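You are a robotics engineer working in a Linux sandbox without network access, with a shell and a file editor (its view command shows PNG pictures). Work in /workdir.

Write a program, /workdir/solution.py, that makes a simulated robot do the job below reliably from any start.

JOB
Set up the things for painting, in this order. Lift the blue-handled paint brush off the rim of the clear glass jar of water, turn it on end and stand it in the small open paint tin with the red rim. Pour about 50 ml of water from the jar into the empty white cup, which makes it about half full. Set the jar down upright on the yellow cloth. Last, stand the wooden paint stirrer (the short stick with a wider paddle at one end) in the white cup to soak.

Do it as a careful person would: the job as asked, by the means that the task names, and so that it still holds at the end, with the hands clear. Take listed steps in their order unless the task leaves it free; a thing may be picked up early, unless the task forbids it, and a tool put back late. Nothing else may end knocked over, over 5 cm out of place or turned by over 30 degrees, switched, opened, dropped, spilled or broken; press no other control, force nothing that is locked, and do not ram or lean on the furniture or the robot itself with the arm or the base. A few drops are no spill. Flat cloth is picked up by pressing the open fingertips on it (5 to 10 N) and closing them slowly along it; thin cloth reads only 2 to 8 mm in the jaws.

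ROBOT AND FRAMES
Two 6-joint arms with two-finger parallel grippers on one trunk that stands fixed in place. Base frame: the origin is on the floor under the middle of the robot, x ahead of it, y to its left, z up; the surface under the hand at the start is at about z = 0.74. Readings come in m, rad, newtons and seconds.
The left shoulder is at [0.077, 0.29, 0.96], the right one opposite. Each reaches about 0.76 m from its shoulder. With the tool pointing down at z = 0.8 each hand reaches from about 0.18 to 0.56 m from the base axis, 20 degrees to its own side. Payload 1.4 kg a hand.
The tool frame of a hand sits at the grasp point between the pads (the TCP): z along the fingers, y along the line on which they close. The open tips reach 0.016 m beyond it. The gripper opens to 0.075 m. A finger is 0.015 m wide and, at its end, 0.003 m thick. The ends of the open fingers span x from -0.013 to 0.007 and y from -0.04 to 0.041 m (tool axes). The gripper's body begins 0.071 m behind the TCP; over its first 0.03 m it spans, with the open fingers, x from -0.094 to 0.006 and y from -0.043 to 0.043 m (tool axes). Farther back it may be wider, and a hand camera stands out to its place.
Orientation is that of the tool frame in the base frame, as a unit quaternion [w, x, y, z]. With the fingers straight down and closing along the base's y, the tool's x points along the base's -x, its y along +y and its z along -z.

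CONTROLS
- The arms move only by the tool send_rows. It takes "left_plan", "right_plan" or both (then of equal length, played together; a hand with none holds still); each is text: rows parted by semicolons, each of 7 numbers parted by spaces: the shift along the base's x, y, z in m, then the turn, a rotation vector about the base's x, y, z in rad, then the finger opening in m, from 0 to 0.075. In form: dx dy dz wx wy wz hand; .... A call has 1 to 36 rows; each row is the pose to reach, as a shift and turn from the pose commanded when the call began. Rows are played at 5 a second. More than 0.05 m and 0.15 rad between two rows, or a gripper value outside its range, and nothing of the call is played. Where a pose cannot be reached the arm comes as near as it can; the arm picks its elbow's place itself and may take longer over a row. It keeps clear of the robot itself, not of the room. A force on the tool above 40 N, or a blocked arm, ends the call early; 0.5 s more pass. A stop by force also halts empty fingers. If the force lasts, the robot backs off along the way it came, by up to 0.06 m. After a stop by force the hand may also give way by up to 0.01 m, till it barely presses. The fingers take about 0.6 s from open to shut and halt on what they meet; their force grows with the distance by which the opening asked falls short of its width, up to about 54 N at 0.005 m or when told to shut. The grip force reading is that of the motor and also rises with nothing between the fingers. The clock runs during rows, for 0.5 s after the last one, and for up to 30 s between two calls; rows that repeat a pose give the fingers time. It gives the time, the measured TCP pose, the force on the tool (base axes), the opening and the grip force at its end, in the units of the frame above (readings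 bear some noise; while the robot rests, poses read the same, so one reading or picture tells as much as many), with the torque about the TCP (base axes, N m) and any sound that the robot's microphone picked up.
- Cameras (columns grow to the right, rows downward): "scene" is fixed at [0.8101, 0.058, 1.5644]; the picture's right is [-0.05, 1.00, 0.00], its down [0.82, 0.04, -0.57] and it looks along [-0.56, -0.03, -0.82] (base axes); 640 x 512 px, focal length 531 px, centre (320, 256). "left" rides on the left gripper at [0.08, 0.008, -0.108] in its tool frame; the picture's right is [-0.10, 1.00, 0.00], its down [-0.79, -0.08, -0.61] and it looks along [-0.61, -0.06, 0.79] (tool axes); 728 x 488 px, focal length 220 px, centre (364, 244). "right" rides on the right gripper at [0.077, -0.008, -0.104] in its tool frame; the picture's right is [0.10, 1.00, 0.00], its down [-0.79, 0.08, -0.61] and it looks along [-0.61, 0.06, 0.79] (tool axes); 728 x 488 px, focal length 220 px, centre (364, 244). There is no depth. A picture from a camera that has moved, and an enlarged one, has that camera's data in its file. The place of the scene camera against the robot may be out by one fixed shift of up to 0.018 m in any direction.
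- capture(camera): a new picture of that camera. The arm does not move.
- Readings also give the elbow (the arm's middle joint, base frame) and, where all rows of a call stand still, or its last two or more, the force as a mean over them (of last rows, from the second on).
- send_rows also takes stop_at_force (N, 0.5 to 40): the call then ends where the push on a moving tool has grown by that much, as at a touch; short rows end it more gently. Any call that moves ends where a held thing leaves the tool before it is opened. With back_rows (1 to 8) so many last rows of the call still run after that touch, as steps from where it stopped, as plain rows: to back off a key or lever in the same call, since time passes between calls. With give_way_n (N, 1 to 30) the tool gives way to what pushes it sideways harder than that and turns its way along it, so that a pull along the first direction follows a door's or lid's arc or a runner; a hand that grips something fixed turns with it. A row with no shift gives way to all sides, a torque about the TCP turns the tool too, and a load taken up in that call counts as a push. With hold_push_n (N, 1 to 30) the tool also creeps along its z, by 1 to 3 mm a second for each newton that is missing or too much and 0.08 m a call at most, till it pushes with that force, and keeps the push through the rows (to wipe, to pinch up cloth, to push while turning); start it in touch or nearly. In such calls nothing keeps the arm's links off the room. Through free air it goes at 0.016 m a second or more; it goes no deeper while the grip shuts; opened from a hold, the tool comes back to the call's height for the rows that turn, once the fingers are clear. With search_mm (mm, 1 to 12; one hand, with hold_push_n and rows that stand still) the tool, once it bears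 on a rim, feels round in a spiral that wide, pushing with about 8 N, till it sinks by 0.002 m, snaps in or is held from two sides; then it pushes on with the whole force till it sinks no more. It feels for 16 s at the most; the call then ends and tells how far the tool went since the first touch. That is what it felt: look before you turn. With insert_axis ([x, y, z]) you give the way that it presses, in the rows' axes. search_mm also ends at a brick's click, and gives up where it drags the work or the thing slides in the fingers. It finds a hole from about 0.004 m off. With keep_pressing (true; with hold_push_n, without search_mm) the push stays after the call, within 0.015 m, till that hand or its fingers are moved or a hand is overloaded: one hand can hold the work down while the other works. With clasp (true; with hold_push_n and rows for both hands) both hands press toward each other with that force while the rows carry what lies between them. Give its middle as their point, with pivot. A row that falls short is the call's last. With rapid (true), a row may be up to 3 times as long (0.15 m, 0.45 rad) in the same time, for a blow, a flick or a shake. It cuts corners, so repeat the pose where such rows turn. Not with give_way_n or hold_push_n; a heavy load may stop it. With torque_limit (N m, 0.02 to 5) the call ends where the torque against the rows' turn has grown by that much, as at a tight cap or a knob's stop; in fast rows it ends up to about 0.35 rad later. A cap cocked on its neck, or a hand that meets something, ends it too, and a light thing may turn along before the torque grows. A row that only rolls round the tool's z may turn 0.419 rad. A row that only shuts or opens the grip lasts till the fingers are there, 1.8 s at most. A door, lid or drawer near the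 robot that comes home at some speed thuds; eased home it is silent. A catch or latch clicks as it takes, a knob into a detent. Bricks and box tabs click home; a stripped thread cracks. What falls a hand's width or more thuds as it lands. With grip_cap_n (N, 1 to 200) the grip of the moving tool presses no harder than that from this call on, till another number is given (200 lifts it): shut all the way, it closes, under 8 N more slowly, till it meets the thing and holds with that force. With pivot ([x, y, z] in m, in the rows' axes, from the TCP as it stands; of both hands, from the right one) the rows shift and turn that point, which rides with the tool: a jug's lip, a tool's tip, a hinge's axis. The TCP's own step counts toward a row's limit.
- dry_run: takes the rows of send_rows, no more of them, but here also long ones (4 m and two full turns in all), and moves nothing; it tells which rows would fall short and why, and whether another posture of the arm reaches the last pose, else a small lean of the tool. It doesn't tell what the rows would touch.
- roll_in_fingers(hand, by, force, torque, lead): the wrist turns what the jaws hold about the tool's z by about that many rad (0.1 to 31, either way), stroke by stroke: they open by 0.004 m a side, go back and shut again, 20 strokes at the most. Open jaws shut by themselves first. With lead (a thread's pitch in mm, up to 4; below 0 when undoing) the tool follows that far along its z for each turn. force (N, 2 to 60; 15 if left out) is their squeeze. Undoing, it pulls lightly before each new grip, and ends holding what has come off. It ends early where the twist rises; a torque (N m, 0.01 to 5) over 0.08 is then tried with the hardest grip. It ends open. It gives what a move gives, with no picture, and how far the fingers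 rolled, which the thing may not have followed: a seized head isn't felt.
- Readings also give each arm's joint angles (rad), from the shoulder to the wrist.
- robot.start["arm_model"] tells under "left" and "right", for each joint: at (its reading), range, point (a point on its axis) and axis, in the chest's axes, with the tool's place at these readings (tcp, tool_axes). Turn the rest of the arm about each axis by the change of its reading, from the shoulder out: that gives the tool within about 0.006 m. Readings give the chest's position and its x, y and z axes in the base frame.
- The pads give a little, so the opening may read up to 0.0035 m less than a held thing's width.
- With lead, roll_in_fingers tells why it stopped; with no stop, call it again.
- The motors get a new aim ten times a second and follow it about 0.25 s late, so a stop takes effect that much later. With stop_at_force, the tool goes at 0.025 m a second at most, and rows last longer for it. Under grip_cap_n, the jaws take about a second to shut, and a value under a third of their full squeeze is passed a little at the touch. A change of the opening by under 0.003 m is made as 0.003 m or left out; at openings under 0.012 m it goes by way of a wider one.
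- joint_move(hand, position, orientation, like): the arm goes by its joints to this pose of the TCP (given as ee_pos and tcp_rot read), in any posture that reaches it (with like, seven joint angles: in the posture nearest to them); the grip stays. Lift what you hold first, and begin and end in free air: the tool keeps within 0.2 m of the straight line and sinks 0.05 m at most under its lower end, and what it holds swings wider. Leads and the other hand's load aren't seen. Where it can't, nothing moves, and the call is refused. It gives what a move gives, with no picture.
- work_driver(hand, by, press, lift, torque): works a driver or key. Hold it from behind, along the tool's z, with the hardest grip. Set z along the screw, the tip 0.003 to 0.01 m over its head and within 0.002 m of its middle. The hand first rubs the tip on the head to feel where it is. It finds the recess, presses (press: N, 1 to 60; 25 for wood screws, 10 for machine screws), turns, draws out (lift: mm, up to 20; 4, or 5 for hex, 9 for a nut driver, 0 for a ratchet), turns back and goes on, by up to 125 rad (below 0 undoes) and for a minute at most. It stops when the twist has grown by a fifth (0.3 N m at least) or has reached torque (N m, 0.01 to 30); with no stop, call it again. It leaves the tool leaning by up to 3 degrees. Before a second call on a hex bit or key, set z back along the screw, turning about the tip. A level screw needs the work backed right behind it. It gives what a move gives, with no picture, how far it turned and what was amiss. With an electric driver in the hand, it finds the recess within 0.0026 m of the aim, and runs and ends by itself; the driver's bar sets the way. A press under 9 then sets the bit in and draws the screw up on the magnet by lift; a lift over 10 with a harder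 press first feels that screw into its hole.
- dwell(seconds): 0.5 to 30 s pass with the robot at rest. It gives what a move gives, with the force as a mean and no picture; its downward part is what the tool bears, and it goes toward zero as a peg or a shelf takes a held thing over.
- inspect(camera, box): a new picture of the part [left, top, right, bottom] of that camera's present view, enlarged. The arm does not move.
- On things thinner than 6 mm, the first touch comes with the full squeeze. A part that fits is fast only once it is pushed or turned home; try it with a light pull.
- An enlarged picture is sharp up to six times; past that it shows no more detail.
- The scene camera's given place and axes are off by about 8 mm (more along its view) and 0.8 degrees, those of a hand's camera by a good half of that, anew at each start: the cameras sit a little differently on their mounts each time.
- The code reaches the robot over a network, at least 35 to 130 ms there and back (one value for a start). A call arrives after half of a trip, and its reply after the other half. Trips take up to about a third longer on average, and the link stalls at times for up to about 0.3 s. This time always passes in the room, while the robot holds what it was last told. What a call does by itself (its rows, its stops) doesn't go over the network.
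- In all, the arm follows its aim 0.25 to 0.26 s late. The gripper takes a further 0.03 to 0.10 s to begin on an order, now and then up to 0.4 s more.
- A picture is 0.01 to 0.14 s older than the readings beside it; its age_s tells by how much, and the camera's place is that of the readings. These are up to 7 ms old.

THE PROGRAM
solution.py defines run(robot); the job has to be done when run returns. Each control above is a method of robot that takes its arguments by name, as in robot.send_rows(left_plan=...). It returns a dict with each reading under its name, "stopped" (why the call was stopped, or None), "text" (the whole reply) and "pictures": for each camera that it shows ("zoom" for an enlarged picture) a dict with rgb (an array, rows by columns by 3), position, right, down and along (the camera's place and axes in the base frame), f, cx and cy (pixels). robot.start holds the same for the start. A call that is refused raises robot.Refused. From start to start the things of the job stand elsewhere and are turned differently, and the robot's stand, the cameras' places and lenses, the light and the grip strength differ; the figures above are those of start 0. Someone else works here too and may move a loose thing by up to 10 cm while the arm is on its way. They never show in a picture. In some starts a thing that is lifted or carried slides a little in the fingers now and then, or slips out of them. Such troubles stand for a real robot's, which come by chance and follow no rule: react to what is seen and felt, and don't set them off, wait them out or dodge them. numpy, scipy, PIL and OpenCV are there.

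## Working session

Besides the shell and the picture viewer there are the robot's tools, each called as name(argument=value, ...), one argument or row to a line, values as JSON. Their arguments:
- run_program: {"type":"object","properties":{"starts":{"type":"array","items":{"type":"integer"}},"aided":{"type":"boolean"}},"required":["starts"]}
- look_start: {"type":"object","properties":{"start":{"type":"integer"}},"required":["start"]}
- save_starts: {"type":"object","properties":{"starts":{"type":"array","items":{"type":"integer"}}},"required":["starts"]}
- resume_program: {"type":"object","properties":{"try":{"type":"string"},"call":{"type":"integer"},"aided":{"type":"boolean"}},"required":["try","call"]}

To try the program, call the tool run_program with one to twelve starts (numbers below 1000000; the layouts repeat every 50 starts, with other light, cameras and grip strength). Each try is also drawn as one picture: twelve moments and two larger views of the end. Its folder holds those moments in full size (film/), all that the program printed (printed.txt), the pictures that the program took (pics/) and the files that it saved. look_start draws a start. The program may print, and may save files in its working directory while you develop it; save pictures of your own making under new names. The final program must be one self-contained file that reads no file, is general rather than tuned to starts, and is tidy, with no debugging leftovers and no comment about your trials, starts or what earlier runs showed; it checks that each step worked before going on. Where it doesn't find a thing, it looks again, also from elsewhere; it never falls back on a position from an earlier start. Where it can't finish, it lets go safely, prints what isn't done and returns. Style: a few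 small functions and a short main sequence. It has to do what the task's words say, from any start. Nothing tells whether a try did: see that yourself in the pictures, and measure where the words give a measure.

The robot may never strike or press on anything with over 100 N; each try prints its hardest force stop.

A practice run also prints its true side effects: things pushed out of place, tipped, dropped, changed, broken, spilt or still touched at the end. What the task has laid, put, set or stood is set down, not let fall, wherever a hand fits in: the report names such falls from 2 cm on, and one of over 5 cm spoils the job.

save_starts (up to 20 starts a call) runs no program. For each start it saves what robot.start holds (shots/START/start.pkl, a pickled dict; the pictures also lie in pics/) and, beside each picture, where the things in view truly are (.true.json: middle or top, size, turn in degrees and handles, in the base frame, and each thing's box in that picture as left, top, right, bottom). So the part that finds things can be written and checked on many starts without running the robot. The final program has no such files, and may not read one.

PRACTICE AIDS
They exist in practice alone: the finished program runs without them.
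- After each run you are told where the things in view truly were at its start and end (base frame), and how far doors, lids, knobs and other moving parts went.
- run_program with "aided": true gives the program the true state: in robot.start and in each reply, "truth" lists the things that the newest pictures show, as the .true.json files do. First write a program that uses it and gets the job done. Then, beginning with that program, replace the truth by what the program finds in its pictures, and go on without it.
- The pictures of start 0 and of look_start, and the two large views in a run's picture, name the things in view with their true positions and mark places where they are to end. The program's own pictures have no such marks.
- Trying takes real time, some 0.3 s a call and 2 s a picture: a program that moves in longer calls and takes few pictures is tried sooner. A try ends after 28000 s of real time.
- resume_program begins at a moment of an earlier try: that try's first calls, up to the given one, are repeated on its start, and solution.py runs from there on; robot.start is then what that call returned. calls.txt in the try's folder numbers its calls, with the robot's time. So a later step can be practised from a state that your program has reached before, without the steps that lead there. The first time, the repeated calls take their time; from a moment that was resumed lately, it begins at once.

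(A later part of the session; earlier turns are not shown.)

```bash
cd /workdir/runs; grep -E " T |touch_down|reach|grip" 044_start108/log.txt | cut -c1-170
```

```text
204 reach #132 ((0.001025819419700947), 'left', ([-0.4, 0.9, 0.1]), 'w7.3', ([0.7, -0.5, 1.3])) (3s)
208 T 93 [391. 261. 868.] 0.788 tin [393. 256.] tcp [392.5 263.3 928.1] pitch 20.1 w7
209 T 93 [395. 259. 869.] 0.789 tin [393. 256.] tcp [395.6 261.1 928.9] pitch 19.8 w7
209 reach #140 ((0.0019795296210268183), 'left', ([-1.8, 0.2, -0.7]), 'w7.3', ([-2.7, 3.9, -0.1])) (8s)
211 T 93 [391. 260. 839.] 0.76 tin [393. 256.] tcp [392.8 261.3 900.4] pitch 20.1 w7
213 T 93 [406. 275. 837.] 0.757 tin [399. 263.] tcp [407.5 277.6 897.5] pitch 20.1 w7
214 T 93 [406. 274. 833.] 0.754 tin [399. 263.] tcp [407.5 276.5 894.2] pitch 20.2 w7
216 T 93 [405. 275. 832.] 0.753 tin [399. 263.] tcp [406.3 277.2 892.6] pitch 20.1 w7
217 T 93 [405. 275. 828.] 0.749 tin [399. 263.] tcp [406.9 277.8 889. ] pitch 20.1 w7
218 T 93 [404. 275. 825.] 0.746 tin [399. 263.] tcp [405.6 277.1 885.6] pitch 20.1 w7
219 T 93 [405. 275. 823.] 0.744 tin [399. 263.] tcp [406. 277.1 883.7] pitch 20.0 w7
220 T 94 [404. 274. 823.] 0.744 tin [399. 263.] tcp [406. 276.2 883.7] pitch 19.4 w7
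220 touch_down #156 (True, ([405.5, 274.4, 740.4]), ([-0.7, 0.6, 4.4])) (46s)
222 T 93 [405. 274. 824.] 0.745 tin [399. 263.] tcp [406.3 275.1 884.6] pitch 19.6 w7
223 T 93 [406. 273. 827.] 0.748 tin [399. 263.] tcp [406.8 275.8 887.6] pitch 19.6 w7
223 reach #160 ((0.0012579671036600985), 'left', ([-0.8, 0.3, -0.9]), 'w7.3', ([2.2, -2.6, -0.7])) (7s)
224 T 93 [406. 272. 823.] 0.744 tin [399. 263.] tcp [405.3 276.7 886. ] pitch 19.6 w15
224 grip #162 w15.4 (5s)
226 T 133 [383. 232. 805.] 0.743 tin [399. 263.] tcp [405.4 276.7 887. ] pitch 19.4 w34
226 grip #164 w33.6 (5s)
```

```bash
cd /workdir/runs && ls -d 02[7-9]* 03[0-3]*| tr '\n' ' '; for d in 028* 029* 030* 031* 032* 033*; do echo "== $d $(grep -h '^STANCE' $d/*.py 2>/dev/null)"; grep -E "touch_down|fit brush.*tilt|PRINT" $d/log.txt | sed -E 's/\(s[^)]*\)//' | tail -5 | cut -c1-150; done; grep -h "^STANCE" /workdir/dev/parts_bak*/80_sticks.py; grep "fit brush" 036_start86/log.txt | tail -3 | cut -c1-160; grep "fit brush" 038_start117/log.txt | tail -7 | cut -c1-160
```

```text
027_start66 027_start69 027_start70 027_start71 027_start72 027_start73 027_start74 028_start70 029_start70 030_start70 031_start70 032_start70 033_start62 == 028_start70 STANCE = {TIN: (rad(5), 0.025), CUP: (rad(24), 0.017)}
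158 fit brush v0 0.83/1.0  d [-0.7 4.1 -4.8] 4 tilt 10 err [-3.2 4.5 -4.8] 84 0.813
160 fit brush v4 0.77/0.9  d [0.2 -1.2 -1.8] 0 tilt 5 err [-1. 1.4 -1. ] 84 0.805
160 fit brush v4 0.76/0.9  d [0.2 0.3 -2.9] 0 tilt 5 err [-1. 2.9 -2.1] 84 0.805
160 fit brush v4 0.79/1.0  d [-0.3 6.1 -3.7] 4 tilt 9 err [-1.5 3.6 -3.5] 84 0.805
173 touch_down #128 (True, ([322. , 155.5, 743.5]), ([2.7, 2.5, 1.3])) (43s)
== 029_start70 STANCE = {TIN: (rad(5), 0.025), CUP: (rad(24), 0.017)}
287 touch_down #227 (True, ([319.6, 179.8, 746. ]), ([-0.6, -2.4, 3.6])) (22s)
304 touch_down #242 (True, ([319. , 179.6, 744.3]), ([-2.3, -2. , 5.3])) (24s)
319 touch_down #255 (True, ([320.4, 177.7, 745.1]), ([1.8, 3.2, -2.3])) (24s)
336 touch_down #270 (True, ([319.7, 177.4, 746.4]), ([1.9, 1.1, 4.2])) (21s)
352 touch_down #284 (True, ([319.9, 178.2, 743.6]), ([-0.1, -2.3, 5. ])) (18s)
== 030_start70 STANCE = {TIN: (rad(5), 0.025), CUP: (rad(24), 0.017)}
171 touch_down #124 (True, ([320.6, 175.9, 743.2]), ([0.6, 1.8, 3.2])) (25s)
188 touch_down #139 (True, ([321.7, 176.4, 742.3]), ([-1.5, -0.9, 4.3])) (28s)
204 touch_down #153 (True, ([318.1, 177.8, 741.6]), ([-2.3, -1.4, 2.5])) (27s)
== 031_start70 STANCE = {TIN: (rad(0.5), 0.022), CUP: (rad(24), 0.017)}
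361 touch_down #333 (True, ([317. , 153.8, 746.5]), ([-1.1, -0.3, 3.2])) (38s)
363 touch_down #335 (True, ([318. , 151.8, 746.2]), ([-1.5, 0.6, 4.6])) (18s)
374 fit brush v141 0.99/2.0  d [6.7 -4.1 4.2] 1 tilt 1 err [-2. 2.6 4.2] 90 0.744
374 PRINT ok
396 fit brush v145 0.99/2.0  d [7.9 -5.8 3.6] 3 tilt 3 err [-1.2 2. 3.5] 90 0.744
== 032_start70 STANCE = {TIN: (rad(0.5), 0.022), CUP: (rad(24), 0.017)}
301 fit brush v58 0.87/1.4  d [-0. -1.9 -2.1] 1 tilt 2 err [-7.5 7.1 -0.2] 88 0.803
314 touch_down #237 (True, ([297. , 189.9, 743.7]), ([4.3, 1.9, 1.7])) (24s)
325 fit brush v66 0.94/2.0  d [-0.4 1.2 2.4] 2 tilt 42 err [-4.3 4.2 -0.8] 131 0.742
325 PRINT ok
346 fit brush v70 0.95/2.0  d [-1.6 2.2 4.6] 3 tilt 43 err [-5. 4.6 0.1] 131 0.742
== 033_start62 STANCE = {TIN: (rad(0.3), 0.022, -0.2), CUP: (rad(24), 0.017, 0.15)}
242 touch_down #185 (True, ([428.7, 257.1, 742.4]), ([1.2, -2.4, 4. ])) (36s)
261 touch_down #204 (True, ([426.6, 263. , 741.7]), ([0.4, 2.8, 4.4])) (32s)
281 touch_down #223 (True, ([420.7, 266.3, 740.5]), ([-1.5, 0.8, 3.2])) (33s)
300 touch_down #242 (True, ([421.2, 267.8, 740.1]), ([-1.4, 1.8, 2.5])) (31s)
321 touch_down #261 (True, ([417.9, 271.4, 739.7]), ([0.9, -1.8, 1.2])) (37s)
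STANCE = {TIN: (rad(7), 0.0175), CUP: (rad(29), 0.021)}
STANCE = {TIN: (rad(5), 0.025), CUP: (rad(24), 0.017)}
STANCE = {TIN: (rad(5), 0.025), CUP: (rad(24), 0.017)}
STANCE = {TIN: (0, 0.022, -0.16), CUP: (rad(24), 0.017, 0.15)}
STANCE = {TIN: (0, 0.022, -0.16), CUP: (rad(24), 0.017, 0.15)}
STANCE = {TIN: (0, 0.022, -0.16), CUP: (rad(24), 0.017, 0.15)}
176 fit brush v93 0.84/1.0 (s88/8 l68/2) d [-1.4 -3.6 0.4] 3 tilt 3 err [5.2 -1.9 -4.5] 90 0.81
202 fit brush v99 0.99/2.0 (s99/10 l99/10) d [2.2 3.9 4.9] 2 tilt 3 err [2.1 -0.8 4.8] 87 0.744
387 fit brush v197 0.99/2.0 (s99/10 l99/10) d [11.4 4.9 2.4] 4 tilt 4 err [5. -0.6 2.3] 87 0.744
168 fit brush v94 0.60/1.1 (s41/3 l98/2 r53/7) d [-0.5 1. 3.4] 0 tilt 1 err [1.8 0. 6.4] 90 0.812
168 fit brush v94 0.76/1.2 (s53/2 l95/2 r87/7) d [0.1 5.7 -9.3] 5 tilt 6 err [2.4 -2.6 -6.7] 90 0.812
174 fit brush v100 0.59/1.4 (s37/6 l94/2 r92/7) d [-0. 1. 0.4] 0 tilt 0 err [2.2 -2.9 -6.2] 95 0.81
174 fit brush v100 0.58/1.5 (s37/5 l94/2 r87/7) d [-0. 0.6 -0.3] 0 tilt 0 err [2.2 -3.3 -7. ] 95 0.81
174 fit brush v100 0.57/1.5 (s36/6 l97/2 r80/7) d [-0. 3.6 -1.9] 2 tilt 2 err [2.2 -3.4 -8.6] 95 0.81
203 fit brush v109 0.98/2.0 (s98/10 l99/10 r0/0) d [-3.7 3.1 3.5] 4 tilt 41 err [0.6 2.3 2.4] 132 0.742
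354 fit brush v199 0.98/2.1 (s98/10 l98/10 r97/1) d [2.8 -1.3 5.7] 1 tilt 43 err [3.9 -0.8 2.4] 132 0.742
```

```bash
cd /workdir/dev && cat mk.sh && ls && wc -l parts/* && diff -r parts parts_bak6
```

```text
#!/bin/sh
cd /workdir/dev; cat parts/*.py "$@" > ../solution.py
S0.pkl
S3.pkl
S9.pkl
a.txt
b.txt
base.py
clut10.pkl
clut14.pkl
clut15.pkl
clut16.pkl
dbg.py
e_cal.py
e_close.py
e_dry.py
e_fric.py
e_geo.py
ed.py
f0.txt
f1.txt
f2.py
f3.py
fake.py
fit1.py
fit2.py
fit3.py
fit4.py
k0.py
lib.py
m0.png
m1.png
mk.sh
mkb.sh
par.sh
parts
parts_bak1
parts_bak2
parts_bak3
parts_bak4
parts_bak5
parts_bak6
pick_poses.py
reg.py
reg0.pkl
reg3.pkl
reg9.pkl
show.py
sm.py
t1.py
t2.py
t3.py
tab.py
v1.py
v10.py
v2.py
v3.py
v4.py
v5.py
v6.py
v7.py
v8.py
v9.py
w1.py
w10.py
w10_0.pkl
w10_1.pkl
w11.py
w12.py
w13.py
w14.py
w15.py
w15.txt
w16.py
w16_0.pkl
w16_1.pkl
w17.py
w18.py
w19.pkl
w19.py
w2.py
w20.py
w21.pkl
w21.py
w22.pkl
w22.py
w23.py
w24.py
w24a.txt
w24b.txt
w25.py
w26.py
w26a.txt
w26b.txt
w27.py
w27_0.pkl
w27_1.pkl
w28.py
w28_0.pkl
w28_1.pkl
w29.py
w3.py
w30.py
w30a.txt
w30b.txt
w31.py
w4.py
w40.py
w40_0.txt
w40_1.txt
w41.py
w41_0.pkl
w41_0.txt
w41_1.pkl
w41_1.txt
w42.py
w43.py
w44.py
w45.py
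w5.py
w6.py
w7.py
w8.py
w9.py
x_b.py
x_cal.py
x_go.py
x_pour.py
x_rel.py
x_side.py
x_slid.py
x_tmp.py
x_turn.py
  109 parts/10_geometry.py
  180 parts/20_arm.py
  149 parts/30_views.py
  109 parts/40_rig.py
  161 parts/50_outline.py
  168 parts/60_bench.py
  161 parts/70_plan.py
  284 parts/80_sticks.py
  209 parts/85_jar.py
   59 parts/90_main.py
 1589 total
diff -r parts/80_sticks.py parts_bak6/80_sticks.py
71,72d70
<     if shape is BRUSH:
<         arm.reach(raised(arm.pose(), 0.003), 0.2)
```

```bash
cd /workdir/dev && cat parts/10_geometry.py parts/20_arm.py parts/30_views.py
```

```text
"""Sets up the things for painting: brush into the tin, 50 ml of water into the
cup, jar onto the cloth, stirrer into the cup.

The arms' readings and the cameras' stated places are only roughly right, so the
program first calibrates them against one another on the grain of the bench.
Things are then found by matching their outlines in the pictures, and each grasp
is picked from many candidates for reach and clearance.
"""
import contextlib
import functools
import itertools

import cv2
import numpy as np
from scipy.optimize import least_squares
from scipy.spatial.transform import Rotation

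BENCH = 0.74
X, Y, Z = np.eye(3)
rad, inv = np.radians, np.linalg.inv


class Trouble(Exception):
    """A step cannot be done."""


class Retry(Exception):
    """Something has moved, slipped or been in the way; the step may be tried anew."""


class Awkward(Retry):
    """The arm cannot go on as it stands; what it holds has to be put down first."""


# ---------------------------------------------------------------- geometry

def unit(v):
    return v / (np.linalg.norm(v, axis=-1, keepdims=True) + 1e-12)


def frame(place=(0, 0, 0), turn=np.eye(3)):
    """4x4 poses from places and rotation matrices."""
    place, turn = np.asarray(place, float), np.asarray(turn, float)
    pose = np.zeros(np.broadcast_shapes(place.shape[:-1], turn.shape[:-2]) + (4, 4))
    pose[..., :3, :3], pose[..., :3, 3], pose[..., 3, 3] = turn, place, 1
    return pose


def pointing(place, z, toward):
    """A pose with the given z axis, and its x axis as near to a direction as can be."""
    y = unit(np.cross(z, toward))
    return frame(place, np.stack([np.cross(y, z), y, z], 1))


def spin(axis, angle):
    """Poses turned about coordinate axis 0, 1 or 2."""
    i, j = (axis + 1) % 3, (axis + 2) % 3
    pose = np.zeros(np.shape(angle) + (4, 4))
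    pose[..., axis, axis] = pose[..., 3, 3] = 1
    pose[..., i, i] = pose[..., j, j] = np.cos(angle)
    pose[..., j, i], pose[..., i, j] = np.sin(angle), -np.sin(angle)
    return pose


def nudge(six):
    """Poses from shifts and rotation vectors."""
    return frame(six[..., :3], Rotation.from_rotvec(six[..., 3:]).as_matrix())


def slide(x=0, y=0, z=0):
    """Poses that are only shifted."""
    return frame(np.stack(np.broadcast_arrays(x, y, z), -1))


def raised(pose, height):
    return slide(z=height) @ pose


def backed(tool, distance):
    return tool @ slide(z=-np.asarray(distance))


def apply(pose, points):
    return np.asarray(points) @ np.swapaxes(pose[..., :3, :3], -1, -2) + pose[..., None, :3, 3]


def gap(start, end):
    """Shift and rotation vector, in base axes, that lead from one pose to another."""
    turn = Rotation.from_matrix(end[..., :3, :3] @ np.swapaxes(start[..., :3, :3], -1, -2))
    return end[..., :3, 3] - start[..., :3, 3], turn.as_rotvec()


def between(start, end, count):
    """Evenly spaced poses on the straight way from start to end, or to each of several ends."""
    part = np.linspace(0, 1, count)[:, None]
    shift, turn = (part * whole[..., None, :] for whole in gap(start, end))
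    turn = Rotation.from_rotvec(turn.reshape(-1, 3)).as_matrix().reshape(turn.shape + (3,))
    return frame(start[:3, 3] + shift, turn @ start[:3, :3])


def grid(*ranges):
    """All combinations of the given values, one flat array for each range."""
    return [values.ravel() for values in np.meshgrid(*ranges, indexing='ij')]


def span(reach, step):
    return np.arange(-round(reach / step), round(reach / step) + 1) * step


# ---------------------------------------------------------------- the arms

# Joints: base yaw, shoulder, elbow, wrist pitch, wrist yaw, roll; each with its axis,
# its place on the link before it, and the mass and centre of the link that it moves.
LINKS = [(2, (0, 0, 0), 0.0, (0, 0, 0)),
         (1, (0.02, 0, 0), 1.4, (0, 0, 0.132)),
         (1, (0, 0, 0.264), 1.0, (-0.03, 0, 0.122)),
         (1, (-0.06, 0, 0.245), 0.45, (0, 0, 0.037)),
         (0, (0, 0, 0.074), 0.37, (0, 0, 0.02)),
         (2, (0, 0, 0), 0.6, (0, 0, 0.07))]
WRIST_TO_TCP = np.array([0.044, 0, 0.1663])
LOWEST = np.array([-2.5, -1.53, 0.04, -1.535, -1.535, -2.059])
HIGHEST = np.array([2.5, 2.05, 3.05, 1.535, 1.535, 2.059])
FRICTION = rad([0.24, 0.55, 0.45, 0.40, 0.28, 0.26])    # how far a reading trails its command
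PLAY = rad([0.13, 0.06, 0.0, 0.02, 0.06, 0.03])         # how far a link trails its reading
GIVE = rad([0.0, 0.04, 0.10, 0.45, 1.0, 0.0])           # how far a link sags per N m
OPEN = 0.075


def chain(base, joints):
    """The poses of the six links, and last that of the tool."""
    poses = [base]
    for j, (axis, place, _, _) in enumerate(LINKS):
        poses.append(poses[-1] @ frame(place) @ spin(axis, joints[..., j]))
    return poses[1:] + [poses[-1] @ frame(WRIST_TO_TCP)]


def unchain(base, tool):
    """The joints, elbow up, that give these tool poses; NaN where out of reach."""
    local = inv(base) @ tool
    wrist = local[..., :3, 3] - local[..., :3, :3] @ WRIST_TO_TCP
    yaw = np.arctan2(wrist[..., 1], wrist[..., 0])
    turn = spin(2, -yaw) @ local
    pitch = (np.arctan2(turn[..., 0, 2], turn[..., 2, 2]) + 1) % (2 * np.pi) - 1
    out = np.hypot(wrist[..., 0], wrist[..., 1]) - 0.02 - 0.074 * np.sin(pitch)
    up = wrist[..., 2] - 0.074 * np.cos(pitch)
    upper, fore = 0.264, np.hypot(0.06, 0.245)
    cosine = (out ** 2 + up ** 2 - upper ** 2 - fore ** 2) / (2 * upper * fore)
    bend = np.arccos(np.where(abs(cosine) <= 1, cosine, np.nan))
    shoulder = np.arctan2(out, up) - np.arctan2(fore * np.sin(bend), upper + fore * cosine)
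    elbow = bend + np.arctan2(0.06, 0.245)
    return np.stack([yaw, shoulder, elbow, pitch - shoulder - elbow,
                     -np.arcsin(np.clip(turn[..., 1, 2], -1, 1)),
                     np.arctan2(turn[..., 1, 0], turn[..., 1, 1])], -1)


def sag(joints, load):
    """How far each link hangs beyond its reading, with this many kg in the hand."""
    poses = chain(np.eye(4), joints)
    weights = [(mass, apply(pose, [centre])[..., 0, :]) for pose, (_, _, mass, centre) in zip(poses, LINKS)]
    weights.append((load, poses[-1][..., :3, 3]))
    torques = [sum(9.81 * mass * np.cross(Z, at - poses[j][..., :3, 3]) for mass, at in weights[j:])
               * poses[j][..., :3, LINKS[j][0]] for j in range(6)]
    return GIVE * np.stack(torques, -2).sum(-1)


def leeway(joints):
    """The angle left to the nearest joint limit or to a stretched elbow."""
    room = np.minimum(joints - LOWEST, HIGHEST - joints).min(-1)
    return np.nan_to_num(np.minimum(room, joints[..., 2] - 0.45), nan=-1.0)


class Arm:
    """One arm. Its joints are those of the readings; its poses are the calibrated ones."""

    def __init__(self, robot, name):
        self.robot, self.name = robot, name
        self.side = 1 if name == 'right' else -1
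        self.stated_base = frame((0.06, -0.3 * self.side, 0.96))
        self.errors = np.zeros(18)      # joint zeros, base pose, camera pose
        self.trend = np.zeros(6)        # which way each joint last moved
        self.opening = OPEN
        self.held = None                # the shape in the fingers, and its pose in the tool's frame
        self.read(robot.start)
        stated_tool = chain(self.stated_base, self.joints)[-1]
        self.stated_mount = inv(stated_tool) @ stated_pose(robot.start['pictures'][name])

    def read(self, reply):
        angles = np.array(reply[self.name + '_joint angles'])[[0, 1, 3, 4, 5, 6]]
        self.joints = (angles - [0, 0, 0, 0, np.pi / 2, 0]) * self.mirror()
        self.width = reply[self.name + '_width']
        self.force = np.array(reply[self.name + '_wrist_force'])

    def mirror(self):
        return np.array([self.side, 1, 1, 1, self.side, self.side])

    def base(self):
        return self.stated_base @ nudge(self.errors[6:12])

    def mount(self):
        return self.stated_mount @ nudge(self.errors[12:])

    @property
    def load(self):
        return self.held[0].mass if self.held else 0.0

    def bent(self):
        """The joints as they stand now, short of their unknown zeros."""
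        return self.joints + sag(self.joints, self.load) - PLAY * self.trend

    def links(self, joints):
        return chain(self.base(), joints + self.errors[:6] + sag(joints, self.load))

    def pose(self):
        return chain(self.base(), self.bent() + self.errors[:6])[-1]

    def held_pose(self):
        return self.pose() @ self.held[1]

    def solve(self, tool):
        joints = unchain(self.base(), tool) - self.errors[:6]
        return joints - sag(joints, self.load)

    def rows_for(self, path, speed):
        """Respaces a path of joints to rows that start and end gently."""
        tools = chain(self.stated_base, path)[-1]
        shift, turn = (np.linalg.norm(part, axis=-1) for part in gap(tools[:-1], tools[1:]))
        length = np.r_[0, np.cumsum(np.maximum(shift / 0.034, turn / 0.1) / speed + 1e-6)]
        part = np.linspace(0, 1, int(1.25 * length[-1]) + 2)[1:]
        at = length[-1] * (part - 0.25 * np.sin(2 * np.pi * part) / (2 * np.pi))
        return np.stack([np.interp(at, length, values) for values in path.T], -1)

    def send(self, rows, **options):
        """Plays rows of joints, each pushed on by as much as friction will hold it back."""
        start = chain(self.stated_base, self.joints + FRICTION * self.trend)[-1]
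        aims, last = [], self.joints
        for row in rows:
            moving = abs(row - last) > rad(0.15)
            self.trend = np.where(moving, np.sign(row - last), self.trend)
            last = np.where(moving, row, last)
            aims.append(row + FRICTION * self.trend)
        steps = np.hstack(gap(start, chain(self.stated_base, np.array(aims))[-1]))
        plan = ';'.join(' '.join(f'{value:.5f}' for value in (*step, self.opening)) for step in steps)
        reply = self.robot.send_rows(**{self.name + '_plan': plan}, **options)
        self.read(reply)
        return reply['stopped']

    def play(self, rows):
        """Plays rows of joints and checks that the arm got there with what it held."""
        if not np.isfinite(rows).all():
            raise Retry(f'the {self.name} arm cannot reach that far')
        for part in np.array_split(np.clip(rows, LOWEST, HIGHEST), (len(rows) + 34) // 35):
            stopped = self.send(np.vstack([part, part[-1]]))
            if self.held and self.width < self.held[0].least_width:
                name, self.held = self.held[0].name, None
                raise Retry(f'the {name} has slipped out of the fingers')
            shift, turn = np.linalg.norm(gap(self.pose(), self.links(part[-1])[-1]), axis=1)
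            if stopped or shift > 0.035 or turn > rad(12):
                raise Retry(f'the {self.name} arm was held up ({stopped or "it fell short"})')

    def follow(self, path, speed=1.0):
        self.play(self.rows_for(np.vstack([self.joints, path]), speed) if np.isfinite(path).all() else path)

    def line(self, tool, speed=0.5):
        self.follow(self.solve(between(self.pose(), tool, 25)[1:]), speed)

    def reach(self, tool, speed):
        """Goes straight to a pose and corrects what is left over; tells how far off it remains."""
        for attempt in range(3):
            self.line(tool, speed)
            left = np.linalg.norm(gap(self.pose(), tool)[0])
            if left < 0.002 or (attempt and left > 0.008):
                break
        return left

    def touch_down(self, depth, drift=(0, 0, 0)):
        """Sinks by small steps, with a sideways drift, till the hand gets no lower; tells whether it met anything."""
        start, sunk = self.pose(), [0.0]
        while sunk[-1] < depth and len(sunk) < 30:
            self.line(frame((drift - Z) * (sunk[-1] + 0.003)) @ start, 0.2)
            sunk.append(start[2, 3] - self.pose()[2, 3])
            if len(sunk) > 2 and sunk[-1] - sunk[-3] < 0.0022:
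                return True
        return False

    def grip(self, opening):
        self.opening = opening
        self.send([self.joints] * 4, grip_cap_n=40)


# ---------------------------------------------------------------- pictures

def stated_pose(picture):
    axes = np.stack([picture['right'], picture['down'], picture['along']], 1)
    return frame(picture['position'], Rotation.from_matrix(axes).as_matrix())


def blur(image, sigma):
    return cv2.GaussianBlur(image, (0, 0), sigma)


def pick(image, pixels):
    return cv2.remap(image, pixels.astype(np.float32), None, cv2.INTER_LINEAR)


class View:
    """A picture with its camera's pose."""

    def __init__(self, picture, pose, balance=1.0):
        self.rgb = (picture['rgb'] / balance).astype(np.float32)
        self.lens = np.array([[picture['f'], 0, picture['cx'] - 0.5],
                              [0, picture['f'], picture['cy'] - 0.5], [0, 0, 1]])
        self.pose, self.weight = pose, 1.0
        self.open = np.ones(self.rgb.shape[:2], np.float32)     # 0 where something is known to be in the way

    @property
    def eye(self):
        return self.pose[:3, 3]

    def tones(self):
        """Images in which a step of 1 is a clear edge of one colour, and one of the edges' directions."""
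        r, g, b = np.moveaxis(self.rgb, 2, 0)
        total = r + g + b + 60
        light = np.log(total / 3)
        tan = np.maximum(np.minimum(r - b, 2.2 * (g - b) - 0.6 * (r - b)), 0) / 0.06 / np.minimum(total, 450)
        red, blue, yellow = (np.maximum(image, 0) / total for image in (
            (r - np.maximum(g, b) - abs(g - b)) / 0.12, (b - np.maximum(r, g)) / 0.09, (np.minimum(r, g) - b - abs(r - g)) / 0.1))
        plain = 1 - np.clip(red + blue + tan * np.minimum(450 / total, 1) - 0.5, 0, 1)
        above = light - np.percentile(light[::4, ::4], 30)
        stands_out = np.maximum(above, light - 0.1 - blur(cv2.erode(blur(light, 2), np.ones((61, 61))), 8))
        pale, paler = (np.clip(image / 0.5 - 0.3, 0, 1.3) * (1 - np.clip(blue - 0.5, 0, 1)) for image in (above, stands_out))
        glare = np.clip((np.minimum(r, g) - 225) / 15, 0, 1)      # has lost its colour
        wood = paler * cv2.dilate(np.clip(tan, 0.7 * glare, 1.3), np.ones((5, 5))) * np.clip(2 - yellow, 0, 1)
        dx, dy = (cv2.Sobel(blur(light, 0.7), -1, *order) for order in ((1, 0), (0, 1)))
        steep = dx ** 2 + dy ** 2
        return {'red': red, 'blue': blue, 'yellow': yellow, 'pale': pale, 'wood': wood,
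                'white': above * plain / 0.55, 'bright': np.maximum(above * plain - 0.5, 0) / 0.35, 'water': above * plain / 0.2,
                'line': np.dstack([dy ** 2 - dx ** 2, -2 * dx * dy]) / (steep + 6 * np.median(steep) + 1e-4)[..., None]}

    def depth(self, points):
        return (points - self.eye) @ self.pose[:3, 2]

    def overlooks(self, points, flattest=3.2):
        """Whether points are seen steeply enough from above."""
        return np.linalg.norm(points - self.eye, axis=-1) < flattest * (self.eye[2] - points[..., 2])

    def hide(self, centres, radii):
        """Marks the outline of a body, given as balls, as being in the way."""
        angle = rad(np.arange(0, 360, 45))
        ring = np.c_[np.cos(angle), np.sin(angle)] @ self.pose[:3, :2].T
        points = (centres[:, None] + np.reshape(radii, (-1, 1, 1)) * ring).reshape(-1, 3)
        pixels = self.project(points[self.depth(points) > 0.015])
        if len(pixels):
            cv2.fillConvexPoly(self.open, cv2.convexHull(np.clip(pixels, -2e4, 2e4).astype(np.int32)), 0)

    def project(self, points):
        """Pixel places of points; far outside the picture for those behind the camera."""
        seen = (points - self.eye) @ (self.pose[:3, :3] @ self.lens.T)
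        return np.where(seen[..., 2:] > 0.01, seen[..., :2] / np.maximum(seen[..., 2:], 0.01), -1e4)

    def ground(self, pixels, height=BENCH):
        """Where the rays through these pixels meet a level."""
        rays = np.c_[pixels, np.ones(len(pixels))] @ (self.pose[:3, :3] @ inv(self.lens)).T
        return self.eye + rays * (height - self.eye[2]) / rays[:, 2:]

    def sample(self, image, points):
        """An image's values where it shows points given as rows by columns by 3."""
        return pick(image, self.project(points))


CELL = 0.0015
PLAN = np.stack(np.meshgrid(np.arange(0.12, 0.9, CELL), np.arange(-0.55, 0.6, CELL), [BENCH], indexing='ij'), -1)[:, :, 0]


def cell_of(points):
    return (points[..., :2] - PLAN[0, 0, :2]) / CELL


def colour_cast(view):
    """The tint that the camera gives to the dark grey bench."""
    colours = view.sample(blur(view.rgb, 1.5), PLAN[60:400:4, 100:650:4]).reshape(-1, 3)
    colours = colours[colours.min(1) > 5]
    colours = colours[colours.sum(1) < np.percentile(colours.sum(1), 60)]
    return np.median(colours / colours.mean(1, keepdims=True), 0)


def bare_bench(view):
    """Which pixels show something dark, grey and smooth."""
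    rgb = blur(view.rgb, 1.0)
    light = np.log(rgb.mean(2) + 10)
    edge = np.hypot(cv2.Sobel(light, -1, 1, 0), cv2.Sobel(light, -1, 0, 1)) / 8
    bare = (edge < 0.075) & (np.ptp(rgb, axis=2) < 0.33 * (rgb.mean(2) + 25)) & (rgb.mean(2) < 175)
    return cv2.erode(bare.astype(np.float32), np.ones((3, 3)))


def grain(view):
    """The mottling of the bench as seen from straight above, and where it is seen."""
    bare = ((view.sample(bare_bench(view), PLAN) > 0.99) & view.overlooks(PLAN)).astype(np.float32)
    light = view.sample(np.log(blur(view.rgb, 1.0).mean(2) + 10), PLAN) * bare
    fine, coarse = (blur(light, sigma) / (blur(bare, sigma) + 1e-4) for sigma in (1.3, 6))
    detail = (fine - coarse) * bare
    spread = np.sqrt(blur(detail ** 2, 10) / (blur(bare, 10) + 1e-4))
    return np.clip(detail / (spread + 0.006), -2.5, 2.5), bare


def peak_offset(before, peak, after):
    return (before - after) / (2 * (before + after - 2 * peak) - 1e-9)


def match_grain(view, reference, reach, half=22):
    """Points on the bench where the view puts them, and where the reference does."""
    (detail, bare), (known, known_bare) = grain(view), reference
    known = np.pad(known, reach)
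    pairs = []
    for i, j in itertools.product(*(range(0, size - 2 * half, half) for size in bare.shape)):
        patch = np.s_[i:i + 2 * half, j:j + 2 * half]
        shared = bare[patch] * known_bare[patch]
        if shared.mean() < 0.4:
            continue
        window = known[i:i + 2 * (half + reach), j:j + 2 * (half + reach)]
        fit = cv2.matchTemplate(window, detail[patch], cv2.TM_CCORR_NORMED)
        _, best, _, (b, a) = cv2.minMaxLoc(fit)
        if best > 0.4 and 0 < min(a, b) and max(a, b) < 2 * reach:
            shift = a - reach + peak_offset(*fit[a - 1:a + 2, b]), b - reach + peak_offset(*fit[a, b - 1:b + 2]), 0
            middle = np.average(PLAN[patch].reshape(-1, 3), 0, shared.ravel())
            pairs.append((middle, middle + CELL * np.array(shift)))
    return np.reshape(pairs, (-1, 2, 3))


def agreeing(pairs, within):
    """Those pairs that one mapping of the plane explains, if there are enough of them."""
    if len(pairs) >= 12:
        _, good = cv2.findHomography(1e3 * pairs[:, 0, :2], 1e3 * pairs[:, 1, :2], cv2.RANSAC, 1e3 * within)
        if good is not None and good.sum() >= max(12, 0.3 * len(pairs)):
            return pairs[good.ravel() > 0]
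    return pairs[:0]
```

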